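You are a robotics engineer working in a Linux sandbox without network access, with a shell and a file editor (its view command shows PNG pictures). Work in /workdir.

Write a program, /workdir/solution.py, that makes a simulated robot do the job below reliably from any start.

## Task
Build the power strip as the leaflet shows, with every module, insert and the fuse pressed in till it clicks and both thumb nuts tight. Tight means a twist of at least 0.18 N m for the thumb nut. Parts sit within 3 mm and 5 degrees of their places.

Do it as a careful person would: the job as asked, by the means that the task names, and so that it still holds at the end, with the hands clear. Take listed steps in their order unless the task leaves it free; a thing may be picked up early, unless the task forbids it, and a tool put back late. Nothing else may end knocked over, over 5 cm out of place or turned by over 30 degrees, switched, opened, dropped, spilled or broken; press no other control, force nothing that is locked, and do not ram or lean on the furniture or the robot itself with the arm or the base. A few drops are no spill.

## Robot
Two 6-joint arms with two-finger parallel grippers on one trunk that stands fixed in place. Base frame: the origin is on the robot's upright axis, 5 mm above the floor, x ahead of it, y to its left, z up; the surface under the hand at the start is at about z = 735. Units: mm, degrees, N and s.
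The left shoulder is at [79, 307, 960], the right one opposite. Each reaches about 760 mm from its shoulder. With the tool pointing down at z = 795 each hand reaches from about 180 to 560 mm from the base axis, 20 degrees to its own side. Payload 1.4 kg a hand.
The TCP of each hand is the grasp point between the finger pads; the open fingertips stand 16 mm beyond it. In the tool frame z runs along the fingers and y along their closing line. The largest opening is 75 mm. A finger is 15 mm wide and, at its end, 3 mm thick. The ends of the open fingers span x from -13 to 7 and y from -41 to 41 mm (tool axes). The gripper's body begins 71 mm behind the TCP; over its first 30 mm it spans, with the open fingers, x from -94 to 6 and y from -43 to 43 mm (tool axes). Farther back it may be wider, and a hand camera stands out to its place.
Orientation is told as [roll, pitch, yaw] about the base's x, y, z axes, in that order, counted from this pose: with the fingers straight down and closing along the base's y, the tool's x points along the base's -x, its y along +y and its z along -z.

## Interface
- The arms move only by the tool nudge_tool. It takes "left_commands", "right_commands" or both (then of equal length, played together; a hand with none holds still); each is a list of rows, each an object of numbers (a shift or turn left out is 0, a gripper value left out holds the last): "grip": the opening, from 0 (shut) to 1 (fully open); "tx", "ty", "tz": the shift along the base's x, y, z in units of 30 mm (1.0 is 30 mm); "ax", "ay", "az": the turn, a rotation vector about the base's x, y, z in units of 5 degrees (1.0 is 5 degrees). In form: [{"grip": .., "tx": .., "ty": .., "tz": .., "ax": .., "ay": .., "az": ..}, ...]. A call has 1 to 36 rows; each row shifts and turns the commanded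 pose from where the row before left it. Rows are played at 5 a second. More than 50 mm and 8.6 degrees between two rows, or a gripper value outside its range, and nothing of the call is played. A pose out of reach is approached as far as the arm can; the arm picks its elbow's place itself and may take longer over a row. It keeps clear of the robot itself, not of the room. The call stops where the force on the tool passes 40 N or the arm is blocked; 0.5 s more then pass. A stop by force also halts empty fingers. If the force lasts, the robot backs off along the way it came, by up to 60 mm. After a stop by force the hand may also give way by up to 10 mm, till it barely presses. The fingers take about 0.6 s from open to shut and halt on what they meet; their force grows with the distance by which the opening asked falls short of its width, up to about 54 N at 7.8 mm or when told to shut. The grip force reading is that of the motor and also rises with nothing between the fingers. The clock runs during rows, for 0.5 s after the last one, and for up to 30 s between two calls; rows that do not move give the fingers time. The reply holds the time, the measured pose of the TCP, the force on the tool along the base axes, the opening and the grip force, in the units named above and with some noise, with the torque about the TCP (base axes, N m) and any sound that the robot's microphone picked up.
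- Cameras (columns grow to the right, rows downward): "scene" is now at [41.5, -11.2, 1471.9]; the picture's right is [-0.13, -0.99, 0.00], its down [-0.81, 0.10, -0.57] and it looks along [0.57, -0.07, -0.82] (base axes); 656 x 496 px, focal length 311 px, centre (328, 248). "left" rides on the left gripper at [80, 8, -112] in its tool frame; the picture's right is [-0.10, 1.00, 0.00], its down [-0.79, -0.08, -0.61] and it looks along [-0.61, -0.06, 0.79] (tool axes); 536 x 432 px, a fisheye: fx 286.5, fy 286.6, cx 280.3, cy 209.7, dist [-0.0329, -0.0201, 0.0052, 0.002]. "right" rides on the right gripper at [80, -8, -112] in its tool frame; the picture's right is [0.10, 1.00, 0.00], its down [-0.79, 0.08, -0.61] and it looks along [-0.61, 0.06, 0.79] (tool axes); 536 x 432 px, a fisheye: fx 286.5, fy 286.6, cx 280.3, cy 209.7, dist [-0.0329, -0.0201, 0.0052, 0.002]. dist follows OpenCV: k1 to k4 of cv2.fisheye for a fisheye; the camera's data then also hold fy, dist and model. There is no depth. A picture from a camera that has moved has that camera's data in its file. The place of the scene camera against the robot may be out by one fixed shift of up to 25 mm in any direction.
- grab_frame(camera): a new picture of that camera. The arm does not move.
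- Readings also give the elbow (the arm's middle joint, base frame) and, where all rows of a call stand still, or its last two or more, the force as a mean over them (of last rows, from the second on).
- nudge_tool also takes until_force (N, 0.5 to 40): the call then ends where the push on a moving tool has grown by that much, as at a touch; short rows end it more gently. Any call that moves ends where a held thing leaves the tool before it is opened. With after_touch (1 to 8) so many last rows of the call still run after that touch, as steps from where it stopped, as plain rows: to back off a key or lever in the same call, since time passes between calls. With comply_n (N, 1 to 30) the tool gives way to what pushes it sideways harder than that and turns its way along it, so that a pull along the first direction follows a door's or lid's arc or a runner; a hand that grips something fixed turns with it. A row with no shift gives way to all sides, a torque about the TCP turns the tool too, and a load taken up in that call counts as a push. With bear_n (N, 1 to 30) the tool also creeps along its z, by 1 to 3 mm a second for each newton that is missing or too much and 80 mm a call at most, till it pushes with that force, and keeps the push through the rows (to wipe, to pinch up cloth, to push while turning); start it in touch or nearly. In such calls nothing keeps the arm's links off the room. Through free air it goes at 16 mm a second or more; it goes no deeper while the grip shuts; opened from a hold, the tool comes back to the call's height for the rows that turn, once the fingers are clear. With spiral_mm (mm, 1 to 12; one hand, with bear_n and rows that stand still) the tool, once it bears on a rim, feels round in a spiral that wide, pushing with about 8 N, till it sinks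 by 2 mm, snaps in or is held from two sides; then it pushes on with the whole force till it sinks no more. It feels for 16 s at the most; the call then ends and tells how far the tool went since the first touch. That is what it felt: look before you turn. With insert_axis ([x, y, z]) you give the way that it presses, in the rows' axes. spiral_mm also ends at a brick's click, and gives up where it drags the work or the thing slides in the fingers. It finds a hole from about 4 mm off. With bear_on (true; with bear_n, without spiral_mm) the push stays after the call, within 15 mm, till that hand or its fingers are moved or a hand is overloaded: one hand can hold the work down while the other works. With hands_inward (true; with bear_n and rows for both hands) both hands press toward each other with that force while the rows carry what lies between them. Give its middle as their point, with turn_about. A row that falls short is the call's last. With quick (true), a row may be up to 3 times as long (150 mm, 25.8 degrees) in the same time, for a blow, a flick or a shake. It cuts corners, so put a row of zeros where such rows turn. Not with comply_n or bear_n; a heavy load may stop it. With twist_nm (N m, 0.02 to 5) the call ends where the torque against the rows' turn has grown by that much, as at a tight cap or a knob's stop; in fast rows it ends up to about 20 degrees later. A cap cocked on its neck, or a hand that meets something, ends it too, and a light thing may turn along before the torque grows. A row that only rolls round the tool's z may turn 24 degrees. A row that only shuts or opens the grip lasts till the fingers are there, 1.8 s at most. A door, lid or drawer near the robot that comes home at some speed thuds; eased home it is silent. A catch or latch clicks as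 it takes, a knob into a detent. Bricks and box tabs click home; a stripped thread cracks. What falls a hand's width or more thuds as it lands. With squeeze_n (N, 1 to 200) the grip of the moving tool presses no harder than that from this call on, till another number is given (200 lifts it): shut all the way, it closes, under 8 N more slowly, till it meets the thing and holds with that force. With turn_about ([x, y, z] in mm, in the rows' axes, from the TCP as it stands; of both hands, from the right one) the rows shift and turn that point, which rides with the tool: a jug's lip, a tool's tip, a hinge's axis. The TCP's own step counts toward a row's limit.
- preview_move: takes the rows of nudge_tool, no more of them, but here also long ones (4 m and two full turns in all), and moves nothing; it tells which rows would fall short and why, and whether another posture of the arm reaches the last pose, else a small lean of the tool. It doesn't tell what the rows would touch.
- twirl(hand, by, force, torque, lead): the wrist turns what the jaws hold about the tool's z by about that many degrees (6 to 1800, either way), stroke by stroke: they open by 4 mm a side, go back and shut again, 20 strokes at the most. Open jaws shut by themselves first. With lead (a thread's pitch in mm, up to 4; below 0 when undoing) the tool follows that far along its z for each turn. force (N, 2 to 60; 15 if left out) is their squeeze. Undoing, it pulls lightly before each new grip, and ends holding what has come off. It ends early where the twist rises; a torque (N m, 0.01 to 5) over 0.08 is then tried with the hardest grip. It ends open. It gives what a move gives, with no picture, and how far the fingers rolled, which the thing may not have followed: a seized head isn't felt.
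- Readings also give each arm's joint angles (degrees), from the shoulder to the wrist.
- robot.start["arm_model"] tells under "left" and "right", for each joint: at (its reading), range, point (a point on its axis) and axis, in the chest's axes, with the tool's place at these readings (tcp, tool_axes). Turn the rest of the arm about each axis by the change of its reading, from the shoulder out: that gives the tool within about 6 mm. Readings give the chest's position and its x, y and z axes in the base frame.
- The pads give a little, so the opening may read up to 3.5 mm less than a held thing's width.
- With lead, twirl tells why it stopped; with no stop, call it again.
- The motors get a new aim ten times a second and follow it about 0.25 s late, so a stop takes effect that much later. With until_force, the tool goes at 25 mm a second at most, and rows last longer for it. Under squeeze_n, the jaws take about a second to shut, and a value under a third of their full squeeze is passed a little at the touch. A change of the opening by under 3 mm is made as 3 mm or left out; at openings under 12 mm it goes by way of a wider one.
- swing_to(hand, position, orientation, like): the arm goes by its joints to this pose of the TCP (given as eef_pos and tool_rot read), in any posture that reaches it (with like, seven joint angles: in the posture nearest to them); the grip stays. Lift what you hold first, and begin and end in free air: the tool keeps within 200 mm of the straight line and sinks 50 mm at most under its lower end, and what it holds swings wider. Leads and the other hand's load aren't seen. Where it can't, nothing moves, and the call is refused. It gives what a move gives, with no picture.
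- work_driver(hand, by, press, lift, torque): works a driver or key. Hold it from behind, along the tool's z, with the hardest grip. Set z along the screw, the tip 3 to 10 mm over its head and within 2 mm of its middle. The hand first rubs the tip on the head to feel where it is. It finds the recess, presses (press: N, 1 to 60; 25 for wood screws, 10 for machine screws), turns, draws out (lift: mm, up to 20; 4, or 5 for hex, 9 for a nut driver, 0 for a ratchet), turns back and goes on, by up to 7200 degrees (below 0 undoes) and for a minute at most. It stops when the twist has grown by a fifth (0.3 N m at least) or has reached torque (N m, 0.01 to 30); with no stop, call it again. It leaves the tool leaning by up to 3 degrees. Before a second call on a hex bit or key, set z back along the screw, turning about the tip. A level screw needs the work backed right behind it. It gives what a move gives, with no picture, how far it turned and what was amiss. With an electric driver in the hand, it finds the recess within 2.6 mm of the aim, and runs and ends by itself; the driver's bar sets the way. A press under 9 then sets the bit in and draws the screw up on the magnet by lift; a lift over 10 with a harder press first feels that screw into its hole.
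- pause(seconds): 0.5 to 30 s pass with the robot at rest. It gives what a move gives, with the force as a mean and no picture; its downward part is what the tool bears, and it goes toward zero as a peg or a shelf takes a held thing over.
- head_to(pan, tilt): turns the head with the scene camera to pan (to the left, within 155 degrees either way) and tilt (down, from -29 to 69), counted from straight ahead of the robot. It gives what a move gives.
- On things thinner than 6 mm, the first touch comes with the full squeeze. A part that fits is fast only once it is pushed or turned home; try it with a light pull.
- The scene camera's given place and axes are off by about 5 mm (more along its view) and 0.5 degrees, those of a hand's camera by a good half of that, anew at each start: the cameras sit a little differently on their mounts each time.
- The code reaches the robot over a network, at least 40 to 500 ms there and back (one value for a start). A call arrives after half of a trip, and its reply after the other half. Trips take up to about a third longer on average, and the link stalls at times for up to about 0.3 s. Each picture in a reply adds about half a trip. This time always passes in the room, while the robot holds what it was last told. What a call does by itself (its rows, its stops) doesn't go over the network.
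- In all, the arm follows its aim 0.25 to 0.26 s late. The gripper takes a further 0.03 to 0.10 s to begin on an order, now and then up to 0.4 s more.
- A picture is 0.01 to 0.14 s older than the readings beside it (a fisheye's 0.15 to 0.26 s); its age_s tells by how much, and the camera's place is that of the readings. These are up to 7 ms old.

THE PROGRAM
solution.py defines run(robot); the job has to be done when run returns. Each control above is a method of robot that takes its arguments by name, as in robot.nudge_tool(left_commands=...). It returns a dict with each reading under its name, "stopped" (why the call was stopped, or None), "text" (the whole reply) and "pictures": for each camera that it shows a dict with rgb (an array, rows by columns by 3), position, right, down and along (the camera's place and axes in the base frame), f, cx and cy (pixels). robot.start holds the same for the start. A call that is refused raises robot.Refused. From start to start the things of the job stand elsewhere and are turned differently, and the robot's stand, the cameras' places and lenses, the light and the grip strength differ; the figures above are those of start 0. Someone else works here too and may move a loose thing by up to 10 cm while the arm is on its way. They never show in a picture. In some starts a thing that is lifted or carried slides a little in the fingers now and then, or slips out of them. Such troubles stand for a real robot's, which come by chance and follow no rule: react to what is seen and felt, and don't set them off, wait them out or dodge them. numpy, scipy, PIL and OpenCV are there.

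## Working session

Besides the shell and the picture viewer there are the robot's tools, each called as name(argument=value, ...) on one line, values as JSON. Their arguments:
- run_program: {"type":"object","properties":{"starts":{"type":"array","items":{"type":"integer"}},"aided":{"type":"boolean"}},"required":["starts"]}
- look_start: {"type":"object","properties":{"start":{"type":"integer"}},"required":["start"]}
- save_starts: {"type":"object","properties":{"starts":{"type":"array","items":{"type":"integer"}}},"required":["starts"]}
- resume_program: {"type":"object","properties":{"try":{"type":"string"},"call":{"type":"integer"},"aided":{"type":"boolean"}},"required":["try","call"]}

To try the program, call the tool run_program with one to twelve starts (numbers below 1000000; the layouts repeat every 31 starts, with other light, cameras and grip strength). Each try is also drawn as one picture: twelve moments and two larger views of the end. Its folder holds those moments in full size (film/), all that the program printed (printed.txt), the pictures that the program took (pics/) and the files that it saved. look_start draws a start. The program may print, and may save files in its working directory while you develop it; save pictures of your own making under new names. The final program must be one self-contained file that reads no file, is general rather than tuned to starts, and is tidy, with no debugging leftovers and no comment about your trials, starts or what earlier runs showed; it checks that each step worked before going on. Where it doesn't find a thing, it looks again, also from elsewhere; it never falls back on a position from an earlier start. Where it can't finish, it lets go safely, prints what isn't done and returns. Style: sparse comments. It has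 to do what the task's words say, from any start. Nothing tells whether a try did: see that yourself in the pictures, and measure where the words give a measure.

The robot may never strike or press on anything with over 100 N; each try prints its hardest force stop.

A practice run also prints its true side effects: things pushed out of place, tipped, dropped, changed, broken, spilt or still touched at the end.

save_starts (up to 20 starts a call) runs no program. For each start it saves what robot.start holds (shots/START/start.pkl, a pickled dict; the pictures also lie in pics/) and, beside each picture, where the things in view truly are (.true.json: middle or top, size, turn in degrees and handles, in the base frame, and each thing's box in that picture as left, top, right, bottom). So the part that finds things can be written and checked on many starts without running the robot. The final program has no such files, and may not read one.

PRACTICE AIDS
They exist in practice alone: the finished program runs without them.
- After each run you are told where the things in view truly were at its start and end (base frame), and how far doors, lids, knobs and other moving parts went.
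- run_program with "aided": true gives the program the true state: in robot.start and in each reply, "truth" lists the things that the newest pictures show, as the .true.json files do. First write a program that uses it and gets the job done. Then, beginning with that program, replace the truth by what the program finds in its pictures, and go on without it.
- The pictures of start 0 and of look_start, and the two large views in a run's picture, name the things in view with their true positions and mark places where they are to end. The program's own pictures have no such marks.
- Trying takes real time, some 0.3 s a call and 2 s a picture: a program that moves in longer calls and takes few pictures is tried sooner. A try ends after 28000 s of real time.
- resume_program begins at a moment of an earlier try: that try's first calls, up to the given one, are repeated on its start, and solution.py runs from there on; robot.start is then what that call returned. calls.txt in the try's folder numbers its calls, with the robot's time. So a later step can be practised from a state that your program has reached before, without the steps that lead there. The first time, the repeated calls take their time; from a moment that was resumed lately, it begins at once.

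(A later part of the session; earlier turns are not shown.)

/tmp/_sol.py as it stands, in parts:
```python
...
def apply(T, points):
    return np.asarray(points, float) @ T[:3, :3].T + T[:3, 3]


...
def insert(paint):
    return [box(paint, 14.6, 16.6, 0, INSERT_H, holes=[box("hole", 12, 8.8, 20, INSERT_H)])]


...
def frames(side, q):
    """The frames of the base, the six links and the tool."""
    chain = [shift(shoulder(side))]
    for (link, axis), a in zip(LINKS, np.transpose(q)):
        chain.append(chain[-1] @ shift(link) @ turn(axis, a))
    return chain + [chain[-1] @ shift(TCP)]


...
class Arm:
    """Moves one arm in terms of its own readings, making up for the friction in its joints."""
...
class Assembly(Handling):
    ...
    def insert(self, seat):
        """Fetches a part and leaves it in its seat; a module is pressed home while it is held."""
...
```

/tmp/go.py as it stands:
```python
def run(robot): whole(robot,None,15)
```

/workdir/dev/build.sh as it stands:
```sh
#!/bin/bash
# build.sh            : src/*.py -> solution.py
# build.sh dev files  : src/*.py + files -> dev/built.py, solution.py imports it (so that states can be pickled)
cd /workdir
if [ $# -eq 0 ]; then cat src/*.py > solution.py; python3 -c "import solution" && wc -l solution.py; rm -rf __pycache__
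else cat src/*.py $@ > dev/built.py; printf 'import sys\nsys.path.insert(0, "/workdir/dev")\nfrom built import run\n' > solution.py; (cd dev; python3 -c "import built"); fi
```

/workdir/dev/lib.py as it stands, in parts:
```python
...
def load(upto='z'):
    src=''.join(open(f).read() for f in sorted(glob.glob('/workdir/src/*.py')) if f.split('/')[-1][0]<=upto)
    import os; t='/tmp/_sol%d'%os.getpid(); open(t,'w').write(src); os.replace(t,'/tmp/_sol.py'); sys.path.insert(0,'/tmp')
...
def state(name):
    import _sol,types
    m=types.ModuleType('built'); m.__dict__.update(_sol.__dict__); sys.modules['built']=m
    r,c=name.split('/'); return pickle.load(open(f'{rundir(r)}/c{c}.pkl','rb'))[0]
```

```bash
cd /workdir && cat src/e_arm.py src/f_belief.py
```

```text
# ---------------------------------------------------------------- arms

LINKS = [((0, 0, 0), 2), ((20, 0, 0), 1), ((0, 0, 264), 1), ((-60, 0, 245), 1), ((0, 0, 74), 0), ((0, 0, 0), 2)]
TCP = np.array([44, 0, 166.4])
LOWEST, HIGHEST = np.array([-125, -75, 22, -88, -87, -117]), np.array([125, 110, 174, 88, 87, 117])
SPRING = np.radians([80, 80, 80, 10, 10, 10])   # N m per degree between a joint and its aim
MASSES = [(1.5, (0, 0, 130)), (1.0, (-50, 0, 120)), (0.45, (0, 0, 55)), (0.35, (0, 0, 5)), (0.6, (5, 0, 70))]
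DOWN = np.diag([-1.0, 1, -1, 1])
OPEN = 75.0


def shoulder(side):
    return np.array([60.0, 300 * side, 960])


def frames(side, q):
    """The frames of the base, the six links and the tool."""
    chain = [shift(shoulder(side))]
    for (link, axis), a in zip(LINKS, np.transpose(q)):
        chain.append(chain[-1] @ shift(link) @ turn(axis, a))
    return chain + [chain[-1] @ shift(TCP)]


def room_of(q):
    """By how many degrees joint angles keep off the joints' ends."""
    return np.minimum(q - LOWEST, HIGHEST - q).min(-1)


def inverse(side, T):
    """Joint angles for one tool pose or many."""
    R = T[..., :3, :3]
    w = T[..., :3, 3] - R @ TCP - shoulder(side)
    swing = np.arctan2(w[..., 1], w[..., 0])
    c, s = np.cos(swing)[..., None], np.sin(swing)[..., None]
    out, left = c * R[..., 0, :] + s * R[..., 1, :], c * R[..., 1, :] - s * R[..., 0, :]
    pitch = np.arctan2(out[..., 2], R[..., 2, 2]) % (2 * np.pi)
    r, z = np.hypot(w[..., 0], w[..., 1]) - 20 - 74 * np.sin(pitch), w[..., 2] - 74 * np.cos(pitch)
    upper, fore = 264, np.hypot(60, 245)
    cosine = (r * r + z * z - upper ** 2 - fore ** 2) / (2 * upper * fore)
    bend = np.arccos(np.clip(cosine, -1, 1))
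    lift = np.arctan2(r, z) - np.arctan2(fore * np.sin(bend), upper + fore * np.cos(bend))
    elbow = bend + np.arctan2(60, 245)
    return np.degrees(np.stack([swing, lift, elbow, pitch - lift - elbow, np.arcsin(np.clip(-left[..., 2], -1, 1)),
                                np.arctan2(left[..., 0], left[..., 1])], -1))


def jacobian(side, q, point):
    """The step of a point, given in the tool frame, for one degree of each joint."""
    chain = frames(side, q)
    point = chain[-1][..., :3, :] @ np.r_[point, 1]
    columns = [(np.radians(np.cross(frame[..., :3, axis], point - frame[..., :3, 3])), frame[..., :3, axis])
               for frame, (_, axis) in zip(chain[1:], LINKS)]
    return np.stack([np.concatenate(column, -1) for column in columns], -1)


def strain(side, q, point, force):
    """How far the joints' aims have to lie beyond q to exert a force at a point of the tool."""
    return np.degrees(force) / 1000 @ jacobian(side, q, point)[..., :3, :] / SPRING


def weight(side, q):
    """The torque of gravity on each joint."""
    chain = frames(side, q)[1:]
    spots = [(mass, frame[..., :3, :] @ np.r_[spot, 1]) for (mass, spot), frame in zip(MASSES, chain[1:])]
    levers = [sum(mass * (spot - frame[..., :3, 3]) for mass, spot in spots[max(i - 1, 0):]) for i, frame in enumerate(chain)]
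    return np.stack([np.cross(lever, frame[..., :3, axis])[..., 2] for lever, frame, (_, axis) in zip(levers, chain, LINKS)], -1) / 102


def drag(side, q):
    """The degrees by which friction keeps each joint behind its aim."""
    return np.array([0.21, 0.15, 0.15, 0.33, 0.38, 0.34]) + np.repeat([0.066, 0.3], 3) * np.abs(weight(side, q))


def line(A, B, stride):
    """Poses from A (left out) to B, about so many millimetres apart."""
    step = offset(A, B)
    n = int(np.ceil(max(norm(step[:3]), 4 * norm(step[3:]), 1e-3) / stride))
    return [moved(A, step * (i + 1) / n) for i in range(n)]


class Trouble(Exception):
    """Something has failed that another attempt may put right."""


class Arm:
    """Moves one arm in terms of its own readings, making up for the friction in its joints."""

    def __init__(self, robot, name):
        self.robot, self.name, self.side = robot, name, 1 if name == "left" else -1
        self.clicked, self.bias = False, 0
        self.read(robot.start)
        self.aim = self.q

    def read(self, reply):
        pose = shift(reply[self.name + "_eef_pos"])
        pose[:3, :3] = Rotation.from_euler("xyz", reply[self.name + "_tool_rot"], degrees=True).as_matrix()
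        self.reply, self.pose = reply, pose @ DOWN
        self.q, self.gap = inverse(self.side, self.pose), reply[self.name + "_finger_gap"]
        self.force, self.twist = norm(reply[self.name + "_force"]), reply[self.name + "_ft_torque"][2]
        self.clicked |= any(sound in str(reply.get("heard")) for sound in ("snap", "click"))

    def play(self, aims=(), gap=None, rest=0, **options):
        """Sends the joints' aims, one to a row."""
        rows = []
        for aim in np.clip(np.reshape(aims, (-1, 6)), LOWEST, HIGHEST):
            for n in itertools.count(1):
                poses = frames(self.side, np.linspace(self.aim, aim, n + 1))[-1]
                poses[:, :3, 3] = poses[:, :3, 3].round(1)   # the robot takes shifts in tenths of a millimetre
                steps = np.array([offset(a, b) for a, b in zip(poses, poses[1:])])
                if norm(steps[:, :3], axis=1).max() < 48 and norm(steps[:, 3:], axis=1).max() < 8.4:
                    break
            rows += [dict(zip(("tx", "ty", "tz", "ax", "ay", "az"), map(float, step / [30, 30, 30, 5, 5, 5])))
                     for step in steps]
            self.aim = aim
        rows += [{} for _ in range(rest)]
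        if gap is not None:
            rows[0]["grip"] = float(np.clip(gap / OPEN, 0, 1))
        for first in range(0, len(rows), 36):
            self.read(self.robot.nudge_tool(**{self.name + "_commands": rows[first:first + 36]}, **options))
            complaint = self.reply["stopped"] or [self.reply[key] for key in self.reply if "out of reach" in key]
            if complaint:
                self.reset_aim()
                raise Trouble(f"the {self.name} arm stopped short: {complaint}")

    def reset_aim(self):
        """After a stop the robot's aim is unknown; a swing to where the hand is makes it known again."""
        pose = {"position": self.reply[self.name + "_eef_pos"], "orientation": self.reply[self.name + "_tool_rot"]}
        self.aim = self.q
        with contextlib.suppress(self.robot.Refused):
            self.read(self.robot.swing_to(hand=self.name, **pose))

    def follow(self, path, **options):
        """Goes along joint angles, of which the first are the present ones, with each aim ahead by its joint's drag."""
        self.play(path[1:] + drag(self.side, path[1:]) * np.tanh(25 * len(path) * np.diff(path, axis=0)), **options)

    def relax(self):
        self.play(np.linspace(self.aim, self.q, 4)[1:])


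# ---------------------------------------------------------------- what is known, as one Kalman filter

# What sets an arm's true joint angles apart from its readings, each with its usual value and deviation.
FLAWS = {
    "zeros": (0, [2, 0.5, 0.5, 3.5, 2.2, 2]),
    "base": ([0, 0, 0, 0, -0.7, 0], [4, 3, 3.5, 0.3, 0.25, 0.5]),
    "cap": (8.6, [0.6]),    # the most by which the base's flaw shows in a joint
    "flex": ([0.04, 0.035, 0.03, 0.32, 0.45, 0.45], [0.02, 0.015, 0.015, 0.1, 0.12, 0.15]),     # degrees per N m
    "play": ([0.17, 0.09, 0.09, 0.08, 0.12, 0.04], [0.03] * 6),
    "drift": (0, [0.45, 0.45, 0.45, 0.08, 0.08, 0.08]),
    "mount": (0, [2.5, 2.5, 2.5, 0.3, 0.3, 0.3]),
}
OFFSETTING = np.zeros((6, 6))   # the base's flaw tends to make up for the zeros
OFFSETTING[[0, 2, 1, 5, 5], [3, 3, 4, 4, 0]] = 3.6, -1, 1.3, 0.3, -1
SLIDE = np.array([2, 0.1, 2, 0.3, 4, 0.3])     # the ways in which a part can move between the fingers
LYING = np.array([3, 3, 0.02, 0.02, 0.02, 3])  # and on the table


@dataclass(eq=False)
class Part:
    kind: str
    local: np.ndarray = None    # pose on its carrier
    carrier: object = None      # an arm, another part, or None for the table
    slots: slice = None
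    unsure: bool = False        # it may lie the other way round


class Belief:
    """Estimates the arms' flaws, the cameras' mounts, the table's height, the kit's scale and the parts' poses."""

    def __init__(self, start, arms):
        self.x, self.P, self.parts = np.zeros(0), np.zeros((0, 0)), []
        self.slots = {"table": self.add([10], 738), "scale": self.add([0.05], 1), "scene": self.add([14] * 3 + [0.5] * 3)}
        self.mounts, self.postures = {}, {arm: arm.q for arm in arms}
        for arm in arms:
            self.mounts[arm] = inv(arm.pose) @ View.given_pose(start["pictures"][arm.name])
            self.slots[arm] = {name: self.add(sigmas, usual) for name, (usual, sigmas) in FLAWS.items()}

    def add(self, sigmas, values=0):
        first = len(self.x)
        self.x = np.r_[self.x, np.zeros(len(sigmas)) + values]
        self.P = block_diag(self.P, np.diag(np.square(sigmas)))
        return slice(first, len(self.x))

    @property
    def table(self):
        return self.x[self.slots["table"]][0]

    @property
    def scale(self):
        return self.x[self.slots["scale"]][0]

    def error(self, arm, q, ahead=0):
        """How far the true joint angles lie from readings, with the aims so far ahead; and the terms that make it up."""
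        zeros, base, cap, flex, play = (self.x[slots] for slots in list(self.slots[arm].values())[:5])
        load = weight(arm.side, q) - SPRING * ahead
        slack = np.tanh(load / 0.15)
        J = jacobian(arm.side, q, np.zeros(3))
        J[..., :3, :] += np.radians(np.cross(J[..., 3:, :], (shoulder(arm.side) - frames(arm.side, q)[-1][..., :3, 3])[..., None], axis=-2))
        gain = np.linalg.inv(J)
        bend = gain @ (base + OFFSETTING @ zeros)
        share = np.minimum(1, cap / np.abs(bend).max(-1, keepdims=True))
        return zeros + share * bend + flex * load + play * slack, (gain, bend, share, load, slack)

    def tool(self, arm, q=None, ahead=0):
        """A tool's true pose and its derivatives by the state: now, or at other readings."""
        q, ahead = (arm.q, arm.aim - arm.q) if q is None else (q, ahead)
        error, (gain, bend, share, load, slack) = self.error(arm, q, ahead)
        j = np.abs(bend).argmax()
        capped = (share < 1) * bend[:, None] / bend[j]
        gain = share * (gain - capped * gain[j])
        slots, J, joints = self.slots[arm], np.zeros((6, len(self.x))), jacobian(arm.side, q + error, np.zeros(3))
        for name, slope in zip(FLAWS, (np.eye(6) + gain @ OFFSETTING, gain, capped * np.sign(bend[j]), np.diag(load), np.diag(slack))):
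            J[:, slots[name]] = joints @ slope
        J[:, slots["drift"]] = np.eye(6)
        return moved(frames(arm.side, q + error)[-1], self.x[slots["drift"]]), J

    def joints(self, arm, goal, ahead=0):
        """The readings at which the tool truly has this pose."""
        return self.readings(arm, inverse(arm.side, moved(goal, -self.x[self.slots[arm]["drift"]])), ahead)

    def readings(self, arm, true, ahead=0, rounds=6):
        q = true
        for _ in range(rounds):
            q = true - self.error(arm, np.clip(q, LOWEST, HIGHEST), ahead)[0]
        return q

    def camera(self, view):
        if view.arm is None:
            J = np.zeros((6, len(self.x)))
            J[:, self.slots["scene"]] = np.eye(6)
            return moved(view.given, self.x[self.slots["scene"]]), J
        (tool, J), slots = self.tool(view.arm), self.slots[view.arm]["mount"]
        pose = tool @ moved(self.mounts[view.arm], self.x[slots])
        J = carried(J, tool[:3, 3], pose[:3, 3])
        J[:, slots] = np.kron(np.eye(2), tool[:3, :3])
        return pose, J

    def base(self, carrier):
        """A carrier's pose, its derivatives, and along which axes places on it grow with the kit's scale."""
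        if isinstance(carrier, Arm):
            return *self.tool(carrier), np.zeros(3)
        if carrier is not None:
            return *self.place(carrier), np.ones(3)
        J = np.zeros((6, len(self.x)))
        J[2, self.slots["table"]] = 1
        return shift(0, 0, self.table), J, UP

    def place(self, part):
        base, J, grows = self.base(part.carrier)
        reach = part.local[:3, 3] * grows
        pose = base @ shift(reach * (self.scale - 1)) @ part.local
        J = carried(J, base[:3, 3], pose[:3, 3])
        J[:3, self.slots["scale"]] += (base[:3, :3] @ reach)[:, None]
        if part.slots:
            J[:, part.slots] = np.kron(np.eye(2), base[:3, :3])
        return pose, J

    def pose(self, part):
        return self.place(part)[0]

    def body(self, part):
        solids = finger_solids(part.carrier.gap) if part.kind == "fingers" else SHAPES[part.kind]
        return Body(solids, self.pose(part), 1.0 if part.kind in UNSCALED else self.scale)

    def bodies(self, *without):
        return [self.body(part) for part in self.parts if part not in without]

    def assembly(self, part):
        """A part's body with all that it carries, and the bodies of everything else."""
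        body, riders = self.body(part), [each for each in self.parts if each.carrier is part]
        body.riders = [self.body(each) for each in riders]
        return body, self.bodies(part, *riders)

    def put(self, part, carrier, pose, sigmas):
        """Starts a part's estimate afresh at a pose in the room; the doubts are along the carrier's axes."""
        if part.slots is None:
            part.slots = self.add(sigmas)
        if part not in self.parts:
            self.parts.append(part)
        base, _, grows = self.base(carrier)
        part.carrier, part.local = carrier, inv(base) @ pose
        part.local[:3, 3] /= 1 + grows * (self.scale - 1)
        self.P[part.slots], self.P[:, part.slots] = 0, 0
        self.P[part.slots, part.slots] = np.diag(np.square(sigmas))

    def forget(self, part):
        self.parts = [each for each in self.parts if each is not part]

    def age(self, arm):
        """What the arm's model leaves unexplained changes as the arm moves on, most of all when it is stretched."""
        slots, kept = self.slots[arm]["drift"], np.exp(-np.sqrt(np.abs(arm.q - self.postures[arm]).max() / 60))
        gain, bend = self.error(arm, arm.q)[1][:2]
        stretch = np.clip((np.abs(bend) + 5 * norm(gain[:, :3], axis=1)).max() / FLAWS["cap"][0] - 0.8, 0, 1)
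        self.x[slots] *= kept
        self.P[slots] *= kept
        self.P[:, slots] *= kept
        self.P[slots, slots] += np.diag(FLAWS["drift"][1] + stretch * np.array([5, 5, 1.5, 0, 0, 0.4])) ** 2 * (1 - kept ** 2)
        self.postures[arm] = arm.q

    def orient(self, view):
        """Brings a view's pose up to date and gives its derivatives."""
        view.pose, J = self.camera(view)
        view.screens = [self.body(Part("fingers", np.eye(4), view.arm))] if view.arm else []
        return J

    def expect(self, view, part):
        """The derivatives of where a part seems to be in a view."""
        Jc, (pose, J) = self.orient(view), self.place(part)
        H = J - carried(Jc, view.eye, pose[:3, 3])
        if part.kind == "fingers":
            view.screens = []
        if part.kind not in UNSCALED:
            H[:3, self.slots["scale"]] -= (pose[:3, 3] - view.eye)[:, None] / self.scale
        return H

    def measure(self, view, part, least, doubts=()):
        """Fits a part where it is expected and, if this share of its edges is there, learns from the fit.

        Unless it fits well, the doubts are added, and stay if they make it fit clearly better."""
        H, (body, others), best = self.expect(view, part), self.assembly(part), None
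        for factor, handicap in ((0, 0), (1, 0.05), (4, 0.08)):
            P = self.P.copy()
            for slots, sigmas in doubts:
                P[slots, slots] += np.diag(sigmas) ** 2 * factor ** 2
            S = H @ P @ H.T + np.diag([0.05] * 3 + [0.02] * 3) ** 2
            fit = locate(view, body, S, others)
            step = offset(body.pose, fit.pose)
            score = fit.share - handicap - (step @ np.linalg.solve(S, step) > 40)
            if not best or score > best[0]:
                best = score, fit, P, S, step
            if score > least + 0.1 or not doubts or fit.expected < (150 if part.kind == "channel" else 15):
                break
        score, fit, P, S, step = best
        fit.good = score >= least
        if fit.good:
            link = P @ H.T
            self.x += link @ np.linalg.solve(S, step)
            P -= link @ np.linalg.solve(np.eye(6) + fit.info @ S, fit.info) @ link.T
            self.P = (P + P.T) / 2
            for each in self.parts:
                each.local, self.x[each.slots] = moved(each.local, self.x[each.slots]), 0
        return fit

    def anchor(self, view, channel, least=0.66):
        """Learns from the channel, even if it has been shoved or the arm is far off. Each part on it blurs the fit."""
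        doubts = [(self.slots[view.arm][name], factor * np.array(FLAWS[name][1]))
                  for name, factor in (("zeros", 0.05), ("base", 0.12), ("drift", 4))]
        least -= 0.01 * sum(part.carrier is channel for part in self.parts)
        return self.measure(view, channel, least, [*doubts, (channel.slots, [2, 2, 0, 0, 0, 0.7])])

    def verify(self, view, part):
        """Learns from a part, even if it has slid a little."""
        lying = [(part.slots, LYING * (part.carrier is None)), (self.slots[view.arm]["drift"], [0.7, 0.7, 1.5, 0, 0, 0])]
        return self.measure(view, part, 0.62, [(part.slots, SLIDE)] if part.carrier is view.arm else lying)

    def review(self, view, part):
        """Turns a part on the table by right angles if it then fits better; gives by how much the best way wins."""
        self.orient(view)
        body, others = self.assembly(part)
        square = np.ptp(extent(part.kind)[:2]) < 3 and abs(body.pose[2, 2]) > 0.9
        middle, prior = middle_of(part.kind, self.scale, body.pose), stiffness([3, 3, 1, 0.3, 0.3, 2])
        fits = [refine(view, body.at(moved(body.pose, np.r_[0, 0, 0, yaw * UP], middle)), prior, others, (4, 2))
                for yaw in range(0, 360, 90 if square else 180)]
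        rival = max(fits[1:], key=lambda fit: fit.merit)
        if rival.merit > fits[0].merit + 2 + 0.03 * rival.expected and rival.share > 0.6:
            self.put(part, None, resting(part.kind, self.scale, rival.pose, self.table), LYING)
            self.measure(view, part, 0.6)
        return abs(rival.merit - fits[0].merit)
```

```bash
cd /workdir && export OMP_NUM_THREADS=1 && cat dev/harness.py | head -120; cat dev/go.sh; python3 dev/lg.py 039_38 90 300 | cut -c1-220 | head -70
```

```text
# ======================= dev harness
import pickle, time, traceback, os, sys
np.set_printoptions(precision=2,suppress=True,linewidth=200)
KIND={'module channel':'channel','strip cover':'cover','charger module':'charger','thumb nut':'nut','fuse carrier':'fuse'}
LOGF=None; VIEWS=[]; TRUTH=[]
def fmt(x):
    if isinstance(x,(np.ndarray,list,tuple)): return '['+' '.join(fmt(v) for v in x)+']'
    if isinstance(x,(float,np.floating)): return '%.1f'%x
    if isinstance(x,Part): return x.kind
    if isinstance(x,Arm): return x.name
    return str(x)
def log(*a):
    global LOGF
    LOGF=LOGF or open('log.txt','w'); print(*map(fmt,a),file=LOGF,flush=True)
class Proxy:
    def __init__(s,r,n=0): s.r=r; s.n=n; s.start=r.start; s.Refused=r.Refused; s.c=s.t=s.cs=0
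    def __getattr__(s,k):
        def f(**kw):
            s.n+=1; c=time.process_time()-s.c; out=getattr(s.r,k)(**kw); s.c=time.process_time()
            rows=len(kw.get('left_commands',kw.get('right_commands',[]))); dt=out.get('t',s.t)-s.t; s.cs+=c
            if 't' in out:
                if s.t and dt-s.cs>rows/5+3.5: log('   !call',s.n,'slow',dt,'rows',rows,'cpu',s.cs)
                s.t=out['t']; s.cs=0
            if out.get('truth'): TRUTH[:]=out['truth']
            x={k:v for k,v in out.items() if v and not k.startswith(('left_','right_','chest','head','left joints','right joints')) and k not in('t','text','truth','pictures','stops so far') and not k.startswith('stopped in')}
            if x: log('   !call',s.n,k,x)
            return out
        return f
def flush_view():
    if VIEWS:
        pickle.dump(MOVES,open('moves.pkl','wb'))
        n,pic,view,ms,gap=VIEWS.pop(); os.makedirs('v',exist_ok=True)
        pickle.dump(dict(pic={**pic,'rgb':cv2.imencode('.png',np.asarray(pic['rgb']))[1]},ms=ms,gap=gap),open(f'v/{n}.pkl','wb'))
_measure=Belief.measure
def measure(self,view,part,*a,**k):
    self.orient(view); P0=inv(view.pose)@self.pose(part); f=_measure(self,view,part,*a,**k)
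    if f.expected and VIEWS and VIEWS[0][2] is view:
        self.orient(view); VIEWS[0][3].append((part.kind,self.pose(part),self.scale,view.pose,view.arm and self.tool(view.arm)[0],[(p.kind,self.pose(p)) for p in self.parts if p is not part]))
        log('     see',VIEWS[0][0],part.kind,'%.2f'%f.share,int(f.count),fmt(offset(P0,inv(view.pose)@self.pose(part))[:3]),'' if f.good else 'BAD')
    return f
Belief.measure=measure
_vinit=View.__init__
def vinit(self,picture,arm=None):
    _vinit(self,picture,arm)
    if ROBOT: flush_view(); VIEWS.append((ROBOT.n,{**picture,"arm":arm and (arm.name,arm.q,arm.aim)},self,[],arm and arm.gap))
View.__init__=vinit; ROBOT=None
def traced(cls,name,before=None,after=None):
    if not hasattr(cls,name): return
    f=getattr(cls,name)
    def g(self,*a,**k):
        n=ROBOT.n if ROBOT else 0
        if before and ROBOT: log(ROBOT.n,name,*before(self,*a,**k))
        out=f(self,*a,**k)
        if after and ROBOT: log('  ',ROBOT.n,name,f'({ROBOT.n-n})',*after(self,out,*a,**k))
        return out
    setattr(cls,name,g)
_play=Arm.play; MOVES=[]
def play(self,*a,**k):
    q0=self.q; _play(self,*a,**k); MOVES.append((ROBOT.n,self.side,sys._getframe(2).f_code.co_name if sys._getframe(1).f_code.co_name=='follow' else sys._getframe(1).f_code.co_name,q0,self.q,self.aim,self.reply[self.name+'_force'],self.reply[self.name+'_ft_torque'],self.gap))
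Arm.play=play
def lean(T): return angle(-T[:3,2],UP)*np.sign(-T[2,0] or 1)
traced(Rig,'settle',after=lambda s,o,arm,tool,tol,frame=np.eye(4),*a,**k:[offset(tool@frame,s.tool(arm)@frame)])
traced(Handling,'take',before=lambda s,p,m:[p,m.arm,'at',s.belief.pose(p)[:3,3],'w',m.width,'lean',lean(s.belief.pose(p)@m.grasp),'->',lean(m.target@m.grasp),m.target[:3,3],'final' if m.final else 'stage',m.cost],
   after=lambda s,o,p,m:['gap',m.arm.gap,'inhand',offset(np.eye(4),p.local@m.grasp)])
def truth_near(p):
    if TRUTH: t=min(TRUTH,key=lambda t:norm(np.array(t['centre'])-p)); return {k:v for k,v in t.items() if k!='size'}
def checkpoint(job,name):
    job.robot=None; pickle.dump(MOVES,open('moves.pkl','wb'))
    for a in job.arms: a.robot=None; a.reply={k:v for k,v in a.reply.items() if k not in('pictures','truth')}
    pickle.dump((job,ROBOT.n),open(f'c{ROBOT.n}.pkl','wb')); log('== CHECKPOINT',ROBOT.n,name,'%.0fs'%(time.time()-T0),'cpu %.0f'%time.process_time()); job.robot=ROBOT
    for a in job.arms: a.robot=ROBOT
def begin(robot,cls,state=None):
    global ROBOT,T0
    ROBOT=Proxy(robot); T0=time.time()
    if not state: pickle.dump({**robot.start,'pictures':{k:{**p,'rgb':None} for k,p in robot.start['pictures'].items()}},open('start.pkl','wb')); return cls(ROBOT)
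    state=[s for s in state.split(',') if s.split('/')[0].split('_')[1]==os.getcwd().split('_')[-1]] or [state]
    job,ROBOT.n=pickle.load(open(f'/workdir/runs/{state[0]}.pkl','rb')); job.robot=ROBOT; job.__class__=cls
    for a in job.arms: a.robot=ROBOT
    return job
def rel(job,part,goal): return offset(np.eye(4),inv(goal)@job.belief.pose(part))
traced(Assembly,'lower',after=lambda s,o,seat,p,g,d:[rel(s,p,s.home(seat,g))[:3]])
traced(Assembly,'press',after=lambda s,o,p,g,f:['F%.0f'%f,rel(s,p,g)[:3]])
traced(Assembly,'wring',after=lambda s,o,seat,arm,p:[o,'idle',np.median(seat.twists)*100,'now',arm.twist*100,'turns',seat.turns])
traced(Assembly,'spin',after=lambda s,o,seat,arm,p:[round(arm.twist*100)])
traced(Assembly,'stroke',after=lambda s,o,seat:[o[0],len(o[1])*7.5,lean(o[1][0])])
traced(Handling,'fingertips',after=lambda s,o,*a:[o[0],lean(o[1])])
traced(Handling,'recover',before=lambda s:[])
traced(Scout,'seek',before=lambda s,k,a:[k])
def tr(job,p):
    c=middle_of(p.kind,job.belief.scale,job.belief.pose(p)); t=truth_near(c)
    return [t['name'],np.array(t['centre'])-c,t['tilt']] if t else []
traced(Assembly,'admit',after=lambda s,o,seat,p,arm,pr:[rel(s,p,s.home(seat,s.belief.pose(p))),*tr(s,p)[1:]])
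_id=Search.identify
def identify(self,kind,lead,rest):
    f=_id(self,kind,lead,rest); c=middle_of(kind,self.belief.scale,f.pose); t=truth_near(c)
    if ROBOT: print(ROBOT.n,kind,'%.2f %.2f %.2f n%d rest%.0f'%(lead[3],f.share,f.colour,f.expected,angle(rest[2,:3],UP)),fmt(c),t and (t['name'],round(norm(np.array(t['centre'])-c))),file=open('ident.txt','a'))
    return f
Search.identify=identify
_tinit=Trouble.__init__
def tinit(self,*a): _tinit(self,*a); log('TROUBLE',ROBOT.n,*a)
Trouble.__init__=tinit
def survey(job):
    job.survey(); B=job.belief; log('survey table',B.table,'scale',B.scale*1000,'missing',[k for k,n in KIT.items() if len(job.known(k))<n]); job.overview()
    for p in B.parts[2:]:
        t=tr(job,p)
        if t and (norm(t[1])>12 or p.kind.split()[-1][:4] not in t[0]): log('  ??',p,B.pose(p)[:3,3],*t)
    checkpoint(job,'survey')
def whole(robot,state=None,upto=15):
    job=begin(robot,Assembly,state)
    try:
        if not state: survey(job)
        for seat in job.seats[:upto]:
            if not seat.done: job.persist(job.install,seat,ATTEMPTS); checkpoint(job,seat.kind)
        if upto>14: job.persist(job.tighten,job.seats[-2],ATTEMPTS)
        for a in job.arms: job.park(a)
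    except Exception: log(traceback.format_exc())
    flush_view(); log('END',ROBOT.n,'%.0fs'%(time.time()-T0),'undone',[s.kind for s in job.seats[:upto] if not s.done])
ATTEMPTS=4
#!/bin/bash
# go.sh STATE|- UPTO : builds the traced job (STATE like 034_start2/c120)
cd /workdir; st=None; [ "$1" != - ] && st="'$1'"
echo "def run(robot): whole(robot,$st,$2)" > /tmp/go.py; dev/build.sh dev/harness.py /tmp/go.py
 survey table 743 scale 925 missing []
== 98 survey 221s
98 take fuse right at [340 -547 743] w 41.6 lean 24 -> 24 [530 -30.9 749] final 6.1 @100 fus .97 144 [.1 1.6 3.7] s1[-.4 .7 -.4] gap 41.1 [-.4 -.2 0] s2[-.5 -.2 -1] 111L[-1.1 -2.4 12.2] F10[-2 -1.3 12.4] 115L[-1.8 .1 10.
== 123 fuse 266s
123 take white right at [214 -354 743] w 41.6 lean 12 -> 12 [517 -73.3 748] final 8.9 !call 125 nudge_tool {'right hand out of reach, approached as far as the arm can': "row 5 (row 5: the arm would meet the robot's body;
TROUBLE 126 the right arm stopped short: ["row 5 (row 5: the arm would meet the robot's body; short by 19 mm and 0 degrees)"] 126 recover @133 cha .73 100 [-.7 -.2 .2]
133 take white right at [214 -354 743] w 41.6 lean 24 -> 24 [517 -73.3 748] final 9.6 !call 134 nudge_tool {'right hand out of reach, approached as far as the arm can': "row 15 (row 15: the arm would meet the robot's bod
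TROUBLE 135 the right arm stopped short: ["row 15 (row 15: the arm would meet the robot's body; short by 9 mm and 0 degrees)"] 135 recover
142 take white left at [410 298 743] w 41.6 lean 0 -> 0 [450 50 743] stage 11.1 s2[-.2 .8 -1.1] gap 40.9 [.9 -1.4 .2] s2[.5 0 -.7]
159 take white right at [447 51 743] w 41.6 lean 18 -> 18 [517 -73.2 748] final 5.8 s2[-.1 .5 -.3] gap 40.7 [.1 -1 .2] s2[-1.2 -1 .4] 175L[-1 -.9 11.6] F10[-1 -1.2 4.8] F13[2.5 .1 3.9] *snap* F16[2.6 -.1 .5] 184 admit (1
== 184 white 352s
184 take red right at [398 -463 742] w 41.6 lean 6 -> 6 [503 -115 748] final 5.6 s1[-.4 1 -.6] gap 40.9 [-2.8 -1.5 -.3] s2[.5 -.2 -.4] 198L[.6 -.4 10.3] F10[.3 -.4 6.9] F10[-.1 -.6 7] 204L[1.2 -.2 7.4] F10[2 .8 7.3] 208L
== 227 red 440s
227 take white right at [214 -354 742] w 41.6 lean 0 -> 0 [490 -157 748] final 7.3
TROUBLE 229 the right arm stopped short: stopped in row 36 (right hand): the arm was blocked (arm near the robot's body) 229 recover
236 take white right at [214 -354 742] w 41.6 lean 12 -> 12 [490 -157 748] final 8.7 !call 237 nudge_tool {'right hand out of reach, approached as far as the arm can': "row 13 (row 13: the arm would meet the robot's body
TROUBLE 238 the right arm stopped short: ["row 13 (row 13: the arm would meet the robot's body; short by 6 mm and 0 degrees)"] 238 recover
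245 take white right at [214 -354 742] w 41.6 lean 24 -> 24 [490 -157 748] final 9.6 !call 246 nudge_tool {'right hand out of reach, approached as far as the arm can': "row 15 (row 15: the arm would meet the robot's body
TROUBLE 247 the right arm stopped short: ["row 15 (row 15: the arm would meet the robot's body; short by 6 mm and 0 degrees)"] 247 recover
254 take white right at [214 -354 742] w 41.6 lean -12 -> -12 [490 -157 748] final 10.4 !call 255 nudge_tool {'right hand out of reach, approached as far as the arm can': "row 10 (row 10: the arm would meet the robot's b
TROUBLE 256 the right arm stopped short: ["row 10 (row 10: the arm would meet the robot's body; short by 5 mm and 0 degrees)"]
Traceback (most recent call last):
File "/workdir/dev/built.py", line 2075, in whole if not seat.done: job.persist(job.install,seat,ATTEMPTS); checkpoint(job,seat.kind)
File "/workdir/dev/built.py", line 1750, in persist step(seat)
File "/workdir/dev/built.py", line 1760, in install self.insert(seat)
File "/workdir/dev/built.py", line 1817, in insert part, target = self.fetch(seat.kind, goals, MOST_FORCE - 8 if else seat.push)
File "/workdir/dev/built.py", line 1637, in fetch self.take(part, move)
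File "/workdir/dev/built.py", line 2015, in g out=f(self,*a,**k)
File "/workdir/dev/built.py", line 1591, in take self.travel(arm, raised(planned, HOVER), gap=move.width + SPARE, rest=4)
File "/workdir/dev/built.py", line 1323, in travel self.cross(arm, self.belief.joints(arm, tool), **options)
File "/workdir/dev/built.py", line 1350, in cross arm.follow(np.concatenate([[start], np.concatenate(legs)[1:], [goal]]), **options)
File "/workdir/dev/built.py", line 692, in follow self.play(path[1:] + drag(self.side, path[1:]) * np.tanh(25 * len(path) * np.diff(path, axis=0)), **options)
File "/workdir/dev/built.py", line 2021, in play q0=self.q; _play(self,*a,**k); MOVES.append((ROBOT.n,self.side,sys._getframe(2).f_code.co_name if sys._getframe(1).f_code.co_name=='follow' else sys._getframe(1).f_code.co
File "/workdir/dev/built.py", line 681, in play raise Trouble(f"the {self.name} arm stopped short: {complaint}") built.Trouble: the right arm stopped short: ["row 10 (row 10: the arm would meet the robot's body; short by
```

```bash
cd /workdir && export OMP_NUM_THREADS=1 && cat dev/lib.py | head -60; cat dev/mv.py; grep -n "call 12[45]\|call 134\|call 229\|call 237\|call 246\|call 255" runs/039_start38/log.txt | cut -c1-250; cat > /tmp/t1.py <<'E'
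import sys; sys.path.insert(0,'/workdir/dev')
from lib import *
import pickle
M=pickle.load(open('/workdir/runs/039_start38/moves.pkl','rb'))
for m in M:
    if m[0] in (123,124,125,126,127,133,134,135,136,227,228,229,230,236,237,238,239,246,247,248,255,256):
        T=frames(m[1],m[4])[-1]
        print(m[0],m[1],m[2],m[3].round(0),m[4].round(0),T[:3,3].round(0),T[:3,0].round(2),T[:3,2].round(2))
E
python3 /tmp/t1.py
```

```text
import glob,pickle,sys,time
def load(upto='z'):
    src=''.join(open(f).read() for f in sorted(glob.glob('/workdir/src/*.py')) if f.split('/')[-1][0]<=upto)
    import os; t='/tmp/_sol%d'%os.getpid(); open(t,'w').write(src); os.replace(t,'/tmp/_sol.py'); sys.path.insert(0,'/tmp')
load()
from _sol import *
np.set_printoptions(precision=2,suppress=True,linewidth=160)
def overlay(view,bodies,others=(),z=2,crop=None,text=''):
    im=cv2.resize((255*(view.rgb/255.)**0.7).astype('uint8'),None,fx=z,fy=z,interpolation=cv2.INTER_CUBIC)
    U=[]
    for b in bodies:
        o=Outline(view,b,[x for x in bodies if x is not b]+list(others))
        if len(o.points)==0: continue
        uv,ac,gap,cl=o.match(view,b.pose,2); U.append(uv)
        for p,g,c in zip(uv,gap/o.slack*.9,cl):
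            cv2.circle(im,tuple(np.round(((p+.5)*z-.5)*16).astype(int)),14,(0,255,0) if c>.3 and abs(g)<.9 else (255,0,0),-1,cv2.LINE_AA,4)
    if isinstance(crop,int):
        c=(U[0].min(0)+U[0].max(0))/2 if U else view.centre; h,w=view.rgb.shape[:2]
        x0=int(np.clip(c[0]-crop/2,0,w-crop));y0=int(np.clip(c[1]-crop/2,0,h-crop)); crop=(x0,y0,x0+crop,y0+crop)
    if crop: im=im[int(crop[1]*z):int(crop[1]*z)+int((crop[3]-crop[1])*z),int(crop[0]*z):int(crop[0]*z)+int((crop[2]-crop[0])*z)]
    if view.dist is not None: im=im[::-1,::-1]
    im=im.copy(); cv2.putText(im,text,(3,14),0,.45,(255,255,0),1)
    return im
def mont(ims,cols,out='/tmp/a.png'):
    h=max(i.shape[0] for i in ims);w=max(i.shape[1] for i in ims)
    ims=[np.pad(i,((0,h-i.shape[0]),(0,w-i.shape[1]),(0,0))) for i in ims]
    while len(ims)%cols: ims.append(ims[0]*0)
    cv2.imwrite(out,np.vstack([np.hstack(ims[i:i+cols]) for i in range(0,len(ims),cols)])[...,::-1])
def toolpose(l,h):
    T=shift(l[h+'_eef_pos']); T[:3,:3]=Rotation.from_euler('xyz',l[h+'_tool_rot'],degrees=True).as_matrix()@np.diag([-1.,1,-1]); return T
def oldlog(n):
    L=pickle.load(open(glob.glob(f'/workdir/runs/{n:03d}_*/log.pkl')[0],'rb')); return L[0] if isinstance(L,tuple) else L
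def rundir(r): r=str(r); return glob.glob(f'/workdir/runs/{int(r.split("_")[0]):03d}_start{r.split("_")[1] if "_" in r else "*"}')[0]
def getview(d,n,arms):
    D=pickle.load(open(f'{d}/v/{n}.pkl','rb')); D['pic']['rgb']=cv2.imdecode(D['pic']['rgb'],1); a=None
    if D['pic']['arm']: nm,q,aim=D['pic']['arm']; a=arms[nm=='right']; a.q,a.aim,a.gap=q,aim,D['gap']
    return View(D['pic'],a),D
def views(d): return sorted(int(f.split('/')[-1][:-4]) for f in glob.glob(d+'/v/*.pkl'))
def fresh(d):
    class R: start=pickle.load(open(d+'/start.pkl','rb'))
    return Rig(R)
def logview(run,n,arms=None):
    D=pickle.load(open(f'{rundir(run)}/v/{n}.pkl','rb')); D['pic']['rgb']=cv2.imdecode(D['pic']['rgb'],1); v=View(D['pic']); bs=[]
    if D['ms']:
        k,P,S,v.pose,tool,others=D['ms'][-1]; v.screens=[Body(finger_solids(D['gap']),tool)] if D['gap'] is not None else []; v.tool=tool
        for k,P in [(k,P)]+others:
            if k in SHAPES: bs.append(Body(SHAPES[k],P,1 if k in UNSCALED else S)); bs[-1].kind=k
    return v,bs
def state(name):
    import _sol,types
    m=types.ModuleType('built'); m.__dict__.update(_sol.__dict__); sys.modules['built']=m
    r,c=name.split('/'); return pickle.load(open(f'{rundir(r)}/c{c}.pkl','rb'))[0]
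import sys; sys.path.insert(0,'/workdir/dev')
from lib import *
M=pickle.load(open(rundir(sys.argv[1])+'/moves.pkl','rb'))
for n,side,fn,q0,q,aim,F,T,gap in M:
    if int(sys.argv[2])<=n<=int(sys.argv[3]): print(n,fn[:6],np.round(q,1),'lag',np.round(aim-q,2),np.round(F).astype(int),*([T,gap] if len(sys.argv)>4 else []))
89:   !call 125 nudge_tool {'right hand out of reach, approached as far as the arm can': "row 5 (row 5: the arm would meet the robot's body; short by 19.0 mm and 0.0 degrees)"}
94:   !call 134 nudge_tool {'right hand out of reach, approached as far as the arm can': "row 15 (row 15: the arm would meet the robot's body; short by 9.0 mm and 0.0 degrees)"}
160:   !call 237 nudge_tool {'right hand out of reach, approached as far as the arm can': "row 13 (row 13: the arm would meet the robot's body; short by 6.0 mm and 0.0 degrees)"}
165:   !call 246 nudge_tool {'right hand out of reach, approached as far as the arm can': "row 15 (row 15: the arm would meet the robot's body; short by 6.0 mm and 0.0 degrees)"}
170:   !call 255 nudge_tool {'right hand out of reach, approached as far as the arm can': "row 10 (row 10: the arm would meet the robot's body; short by 5.0 mm and 0.0 degrees)"}
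127 -1 relax [-25. -20. 152.  40.  10.  55.] [-25. -20. 152.  40.  10.  55.] [ 207. -362.  842.] [-0.16  0.96 -0.22] [ 0.04 -0.22 -0.97]
136 -1 relax [-11. -27. 154.  43.  23.  68.] [-11. -27. 154.  43.  23.  68.] [ 208. -355.  851.] [-0.14  0.9  -0.41] [ 0.08 -0.41 -0.91]
230 -1 relax [-35. -10. 146.  44.   0.  46.] [-35. -10. 146.  44.   0.  46.] [ 206. -365.  846.] [-0.17  0.99 -0.01] [-0.   -0.01 -1.  ]
239 -1 relax [-25. -21. 151.  42.  10.  55.] [-25. -21. 151.  42.  10.  55.] [ 207. -361.  848.] [-0.16  0.96 -0.22] [ 0.05 -0.22 -0.98]
248 -1 relax [-11. -27. 155.  43.  22.  68.] [-11. -27. 155.  43.  22.  68.] [ 207. -355.  850.] [-0.15  0.9  -0.41] [ 0.08 -0.4  -0.91]
```

```bash
cd /workdir && ls runs/039_start38 runs/039_start38/film; sed -n '124,126p;228,230p' runs/039_start38/calls.txt | cut -c1-300
```

```text
runs/039_start38:
c123.pkl
c184.pkl
c227.pkl
c98.pkl
calls.txt
film
film.png
ident.txt
log.txt
moves.pkl
pics
printed.txt
solution.py
start.pkl
v

runs/039_start38/film:
00_0s.png
01_30s.png
02_62s.png
03_92s.png
04_129s.png
05_166s.png
06_208s.png
07_275s.png
08_341s.png
09_416s.png
10_546s.png
11_581s.png
124 340.7 s nudge_tool
125 342.3 s nudge_tool
126 343.1 s swing_to
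228 537.0 s nudge_tool
229 537.9 s swing_to
230 539.1 s nudge_tool
```

```bash
cd /workdir && export OMP_NUM_THREADS=1 && cat > /tmp/t1.py <<'E'
import sys; sys.path.insert(0,'/workdir/dev')
from lib import *
import _sol
for st in ('39_38/123','39_38/227'):
    job=state(st)
    class Stop(Exception): pass
    def play(self,aims=(),gap=None,rest=0,**o):
        print(self.name,len(aims),self.q.round(0))
        if self.name=='right':
            for i,a in enumerate(aims):
                T=frames(self.side,a)[-1]
                if i>len(aims)-22: print(i+1,a.round(0),T[:3,3].round(0),T[:3,0].round(2),'cam',apply(T,[86,0,-120]).round(0))
            raise Stop
        self.q=self.aim=aims[-1]
    _sol.Arm.play=play; _sol.Arm.reset_aim=lambda s:None
    seat=next(s for s in job.seats if not s.done)
    try: job.insert(seat)
    except Stop: pass
E
python3 /tmp/t1.py
```

```text
right 25 [ 28.  55.  59.  47. -17. -43.]
5 [ 18.  32.  72.  52. -11. -24.] [ 503. -141.  946.] [-0.64 -0.63 -0.44] cam [ 411. -232. 1016.]
6 [ 15.  27.  76.  54. -10. -18.] [ 487. -174.  957.] [-0.75 -0.51 -0.41] cam [ 384. -249. 1032.]
7 [ 11.  23.  81.  56.  -8. -12.] [ 468. -204.  967.] [-0.85 -0.38 -0.38] cam [ 357. -261. 1046.]
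8 [ 8. 18. 85. 58. -6. -6.] [ 447. -231.  976.] [-0.91 -0.23 -0.35] cam [ 331. -270. 1058.]
9 [ 5. 13. 89. 59. -5.  0.] [ 424. -256.  983.] [-0.95 -0.07 -0.32] cam [ 306. -275. 1069.]
10 [ 2.  9. 93. 61. -3.  7.] [ 400. -277.  988.] [-0.95  0.09 -0.29] cam [ 283. -277. 1078.]
11 [-2.  4. 97. 63. -1. 13.] [ 375. -296.  992.] [-0.93  0.25 -0.26] cam [ 262. -276. 1085.]
12 [ -5.  -1. 101.  65.   1.  19.] [ 349. -312.  994.] [-0.88  0.4  -0.24] cam [ 243. -274. 1090.]
13 [ -8.  -5. 106.  66.   2.  25.] [ 323. -326.  995.] [-0.81  0.55 -0.23] cam [ 227. -270. 1092.]
14 [-12. -10. 110.  68.   4.  31.] [ 297. -337.  994.] [-0.71  0.67 -0.22] cam [ 213. -266. 1092.]
15 [-15. -15. 114.  70.   6.  38.] [ 272. -345.  991.] [-0.59  0.78 -0.21] cam [ 202. -261. 1090.]
16 [-18. -19. 118.  72.   7.  44.] [ 246. -352.  986.] [-0.45  0.87 -0.21] cam [ 193. -256. 1086.]
17 [-21. -24. 122.  73.   9.  50.] [ 222. -356.  980.] [-0.3   0.93 -0.21] cam [ 187. -252. 1079.]
18 [-25. -29. 126.  75.  11.  56.] [ 199. -358.  973.] [-0.15  0.96 -0.22] cam [ 182. -249. 1070.]
19 [-24. -27. 131.  69.  10.  56.] [ 208. -361.  950.] [-0.15  0.96 -0.22] cam [ 190. -252. 1047.]
20 [-24. -25. 135.  63.  10.  56.] [ 212. -363.  927.] [-0.15  0.96 -0.22] cam [ 194. -254. 1025.]
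21 [-24. -24. 139.  57.  10.  56.] [ 214. -364.  905.] [-0.15  0.96 -0.22] cam [ 196. -255. 1003.]
22 [-24. -23. 144.  51.  10.  56.] [ 214. -364.  883.] [-0.15  0.96 -0.22] cam [ 196. -255.  981.]
23 [-24. -21. 148.  46.  10.  56.] [ 211. -362.  862.] [-0.15  0.96 -0.22] cam [ 193. -253.  960.]
24 [-24. -20. 152.  40.  10.  56.] [ 207. -360.  842.] [-0.15  0.96 -0.22] cam [ 189. -251.  939.]
25 [-24. -18. 157.  34.  10.  56.] [ 200. -358.  822.] [-0.15  0.96 -0.22] cam [ 182. -249.  920.]
right 21 [ 25.  53.  62.  60.  -5. -49.]
1 [ 21.  47.  66.  61.  -4. -42.] [ 488. -157.  853.] [-0.45 -0.89 -0.11] cam [ 443. -245.  962.]
2 [ 17.  42.  70.  62.  -4. -36.] [ 477. -191.  872.] [-0.6  -0.79 -0.11] cam [ 418. -269.  983.]
3 [ 13.  37.  75.  64.  -3. -30.] [ 463. -221.  890.] [-0.74 -0.67 -0.1 ] cam [ 392. -288. 1002.]
4 [  9.  32.  79.  65.  -3. -23.] [ 446. -250.  907.] [-0.85 -0.53 -0.09] cam [ 366. -303. 1019.]
5 [  5.  28.  83.  66.  -3. -17.] [ 426. -275.  922.] [-0.93 -0.37 -0.08] cam [ 339. -313. 1035.]
6 [  1.  23.  87.  67.  -2. -11.] [ 405. -297.  936.] [-0.98 -0.2  -0.07] cam [ 313. -319. 1049.]
7 [-3. 18. 91. 68. -2. -4.] [ 382. -316.  947.] [-1.   -0.02 -0.06] cam [ 289. -321. 1062.]
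8 [-7. 13. 95. 69. -2.  2.] [ 358. -332.  957.] [-0.99  0.16 -0.05] cam [ 266. -320. 1073.]
9 [-11.   8.  99.  70.  -1.   8.] [ 333. -344.  965.] [-0.94  0.33 -0.04] cam [ 246. -317. 1081.]
10 [-15.   3. 103.  71.  -1.  15.] [ 309. -353.  971.] [-0.87  0.5  -0.03] cam [ 229. -311. 1088.]
11 [-19.  -2. 107.  73.  -1.  21.] [ 284. -360.  975.] [-0.76  0.64 -0.03] cam [ 214. -304. 1092.]
12 [-23.  -7. 111.  74.  -0.  27.] [ 261. -364.  977.] [-0.64  0.77 -0.02] cam [ 203. -296. 1095.]
13 [-27. -11. 115.  75.   0.  34.] [ 239. -365.  977.] [-0.49  0.87 -0.02] cam [ 195. -289. 1095.]
14 [-31. -16. 119.  76.   0.  40.] [ 218. -364.  976.] [-0.32  0.95 -0.02] cam [ 189. -281. 1094.]
15 [-35. -21. 123.  77.   1.  46.] [ 199. -362.  972.] [-0.15  0.99 -0.02] cam [ 186. -275. 1090.]
16 [-35. -19. 128.  70.   0.  46.] [ 208. -367.  944.] [-0.16  0.99 -0.02] cam [ 193. -280. 1063.]
17 [-35. -17. 133.  63.   0.  46.] [ 212. -369.  918.] [-0.16  0.99 -0.02] cam [ 197. -283. 1037.]
18 [-35. -14. 137.  56.   0.  46.] [ 213. -370.  892.] [-0.16  0.99 -0.02] cam [ 198. -283. 1011.]
19 [-35. -12. 142.  50.   0.  46.] [ 211. -369.  867.] [-0.16  0.99 -0.02] cam [ 196. -282.  986.]
20 [-35. -10. 147.  43.   0.  46.] [ 207. -366.  843.] [-0.16  0.99 -0.02] cam [ 192. -279.  962.]
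21 [-35.  -8. 151.  36.   0.  46.] [ 200. -361.  821.] [-0.16  0.99 -0.02] cam [ 186. -275.  940.]
```

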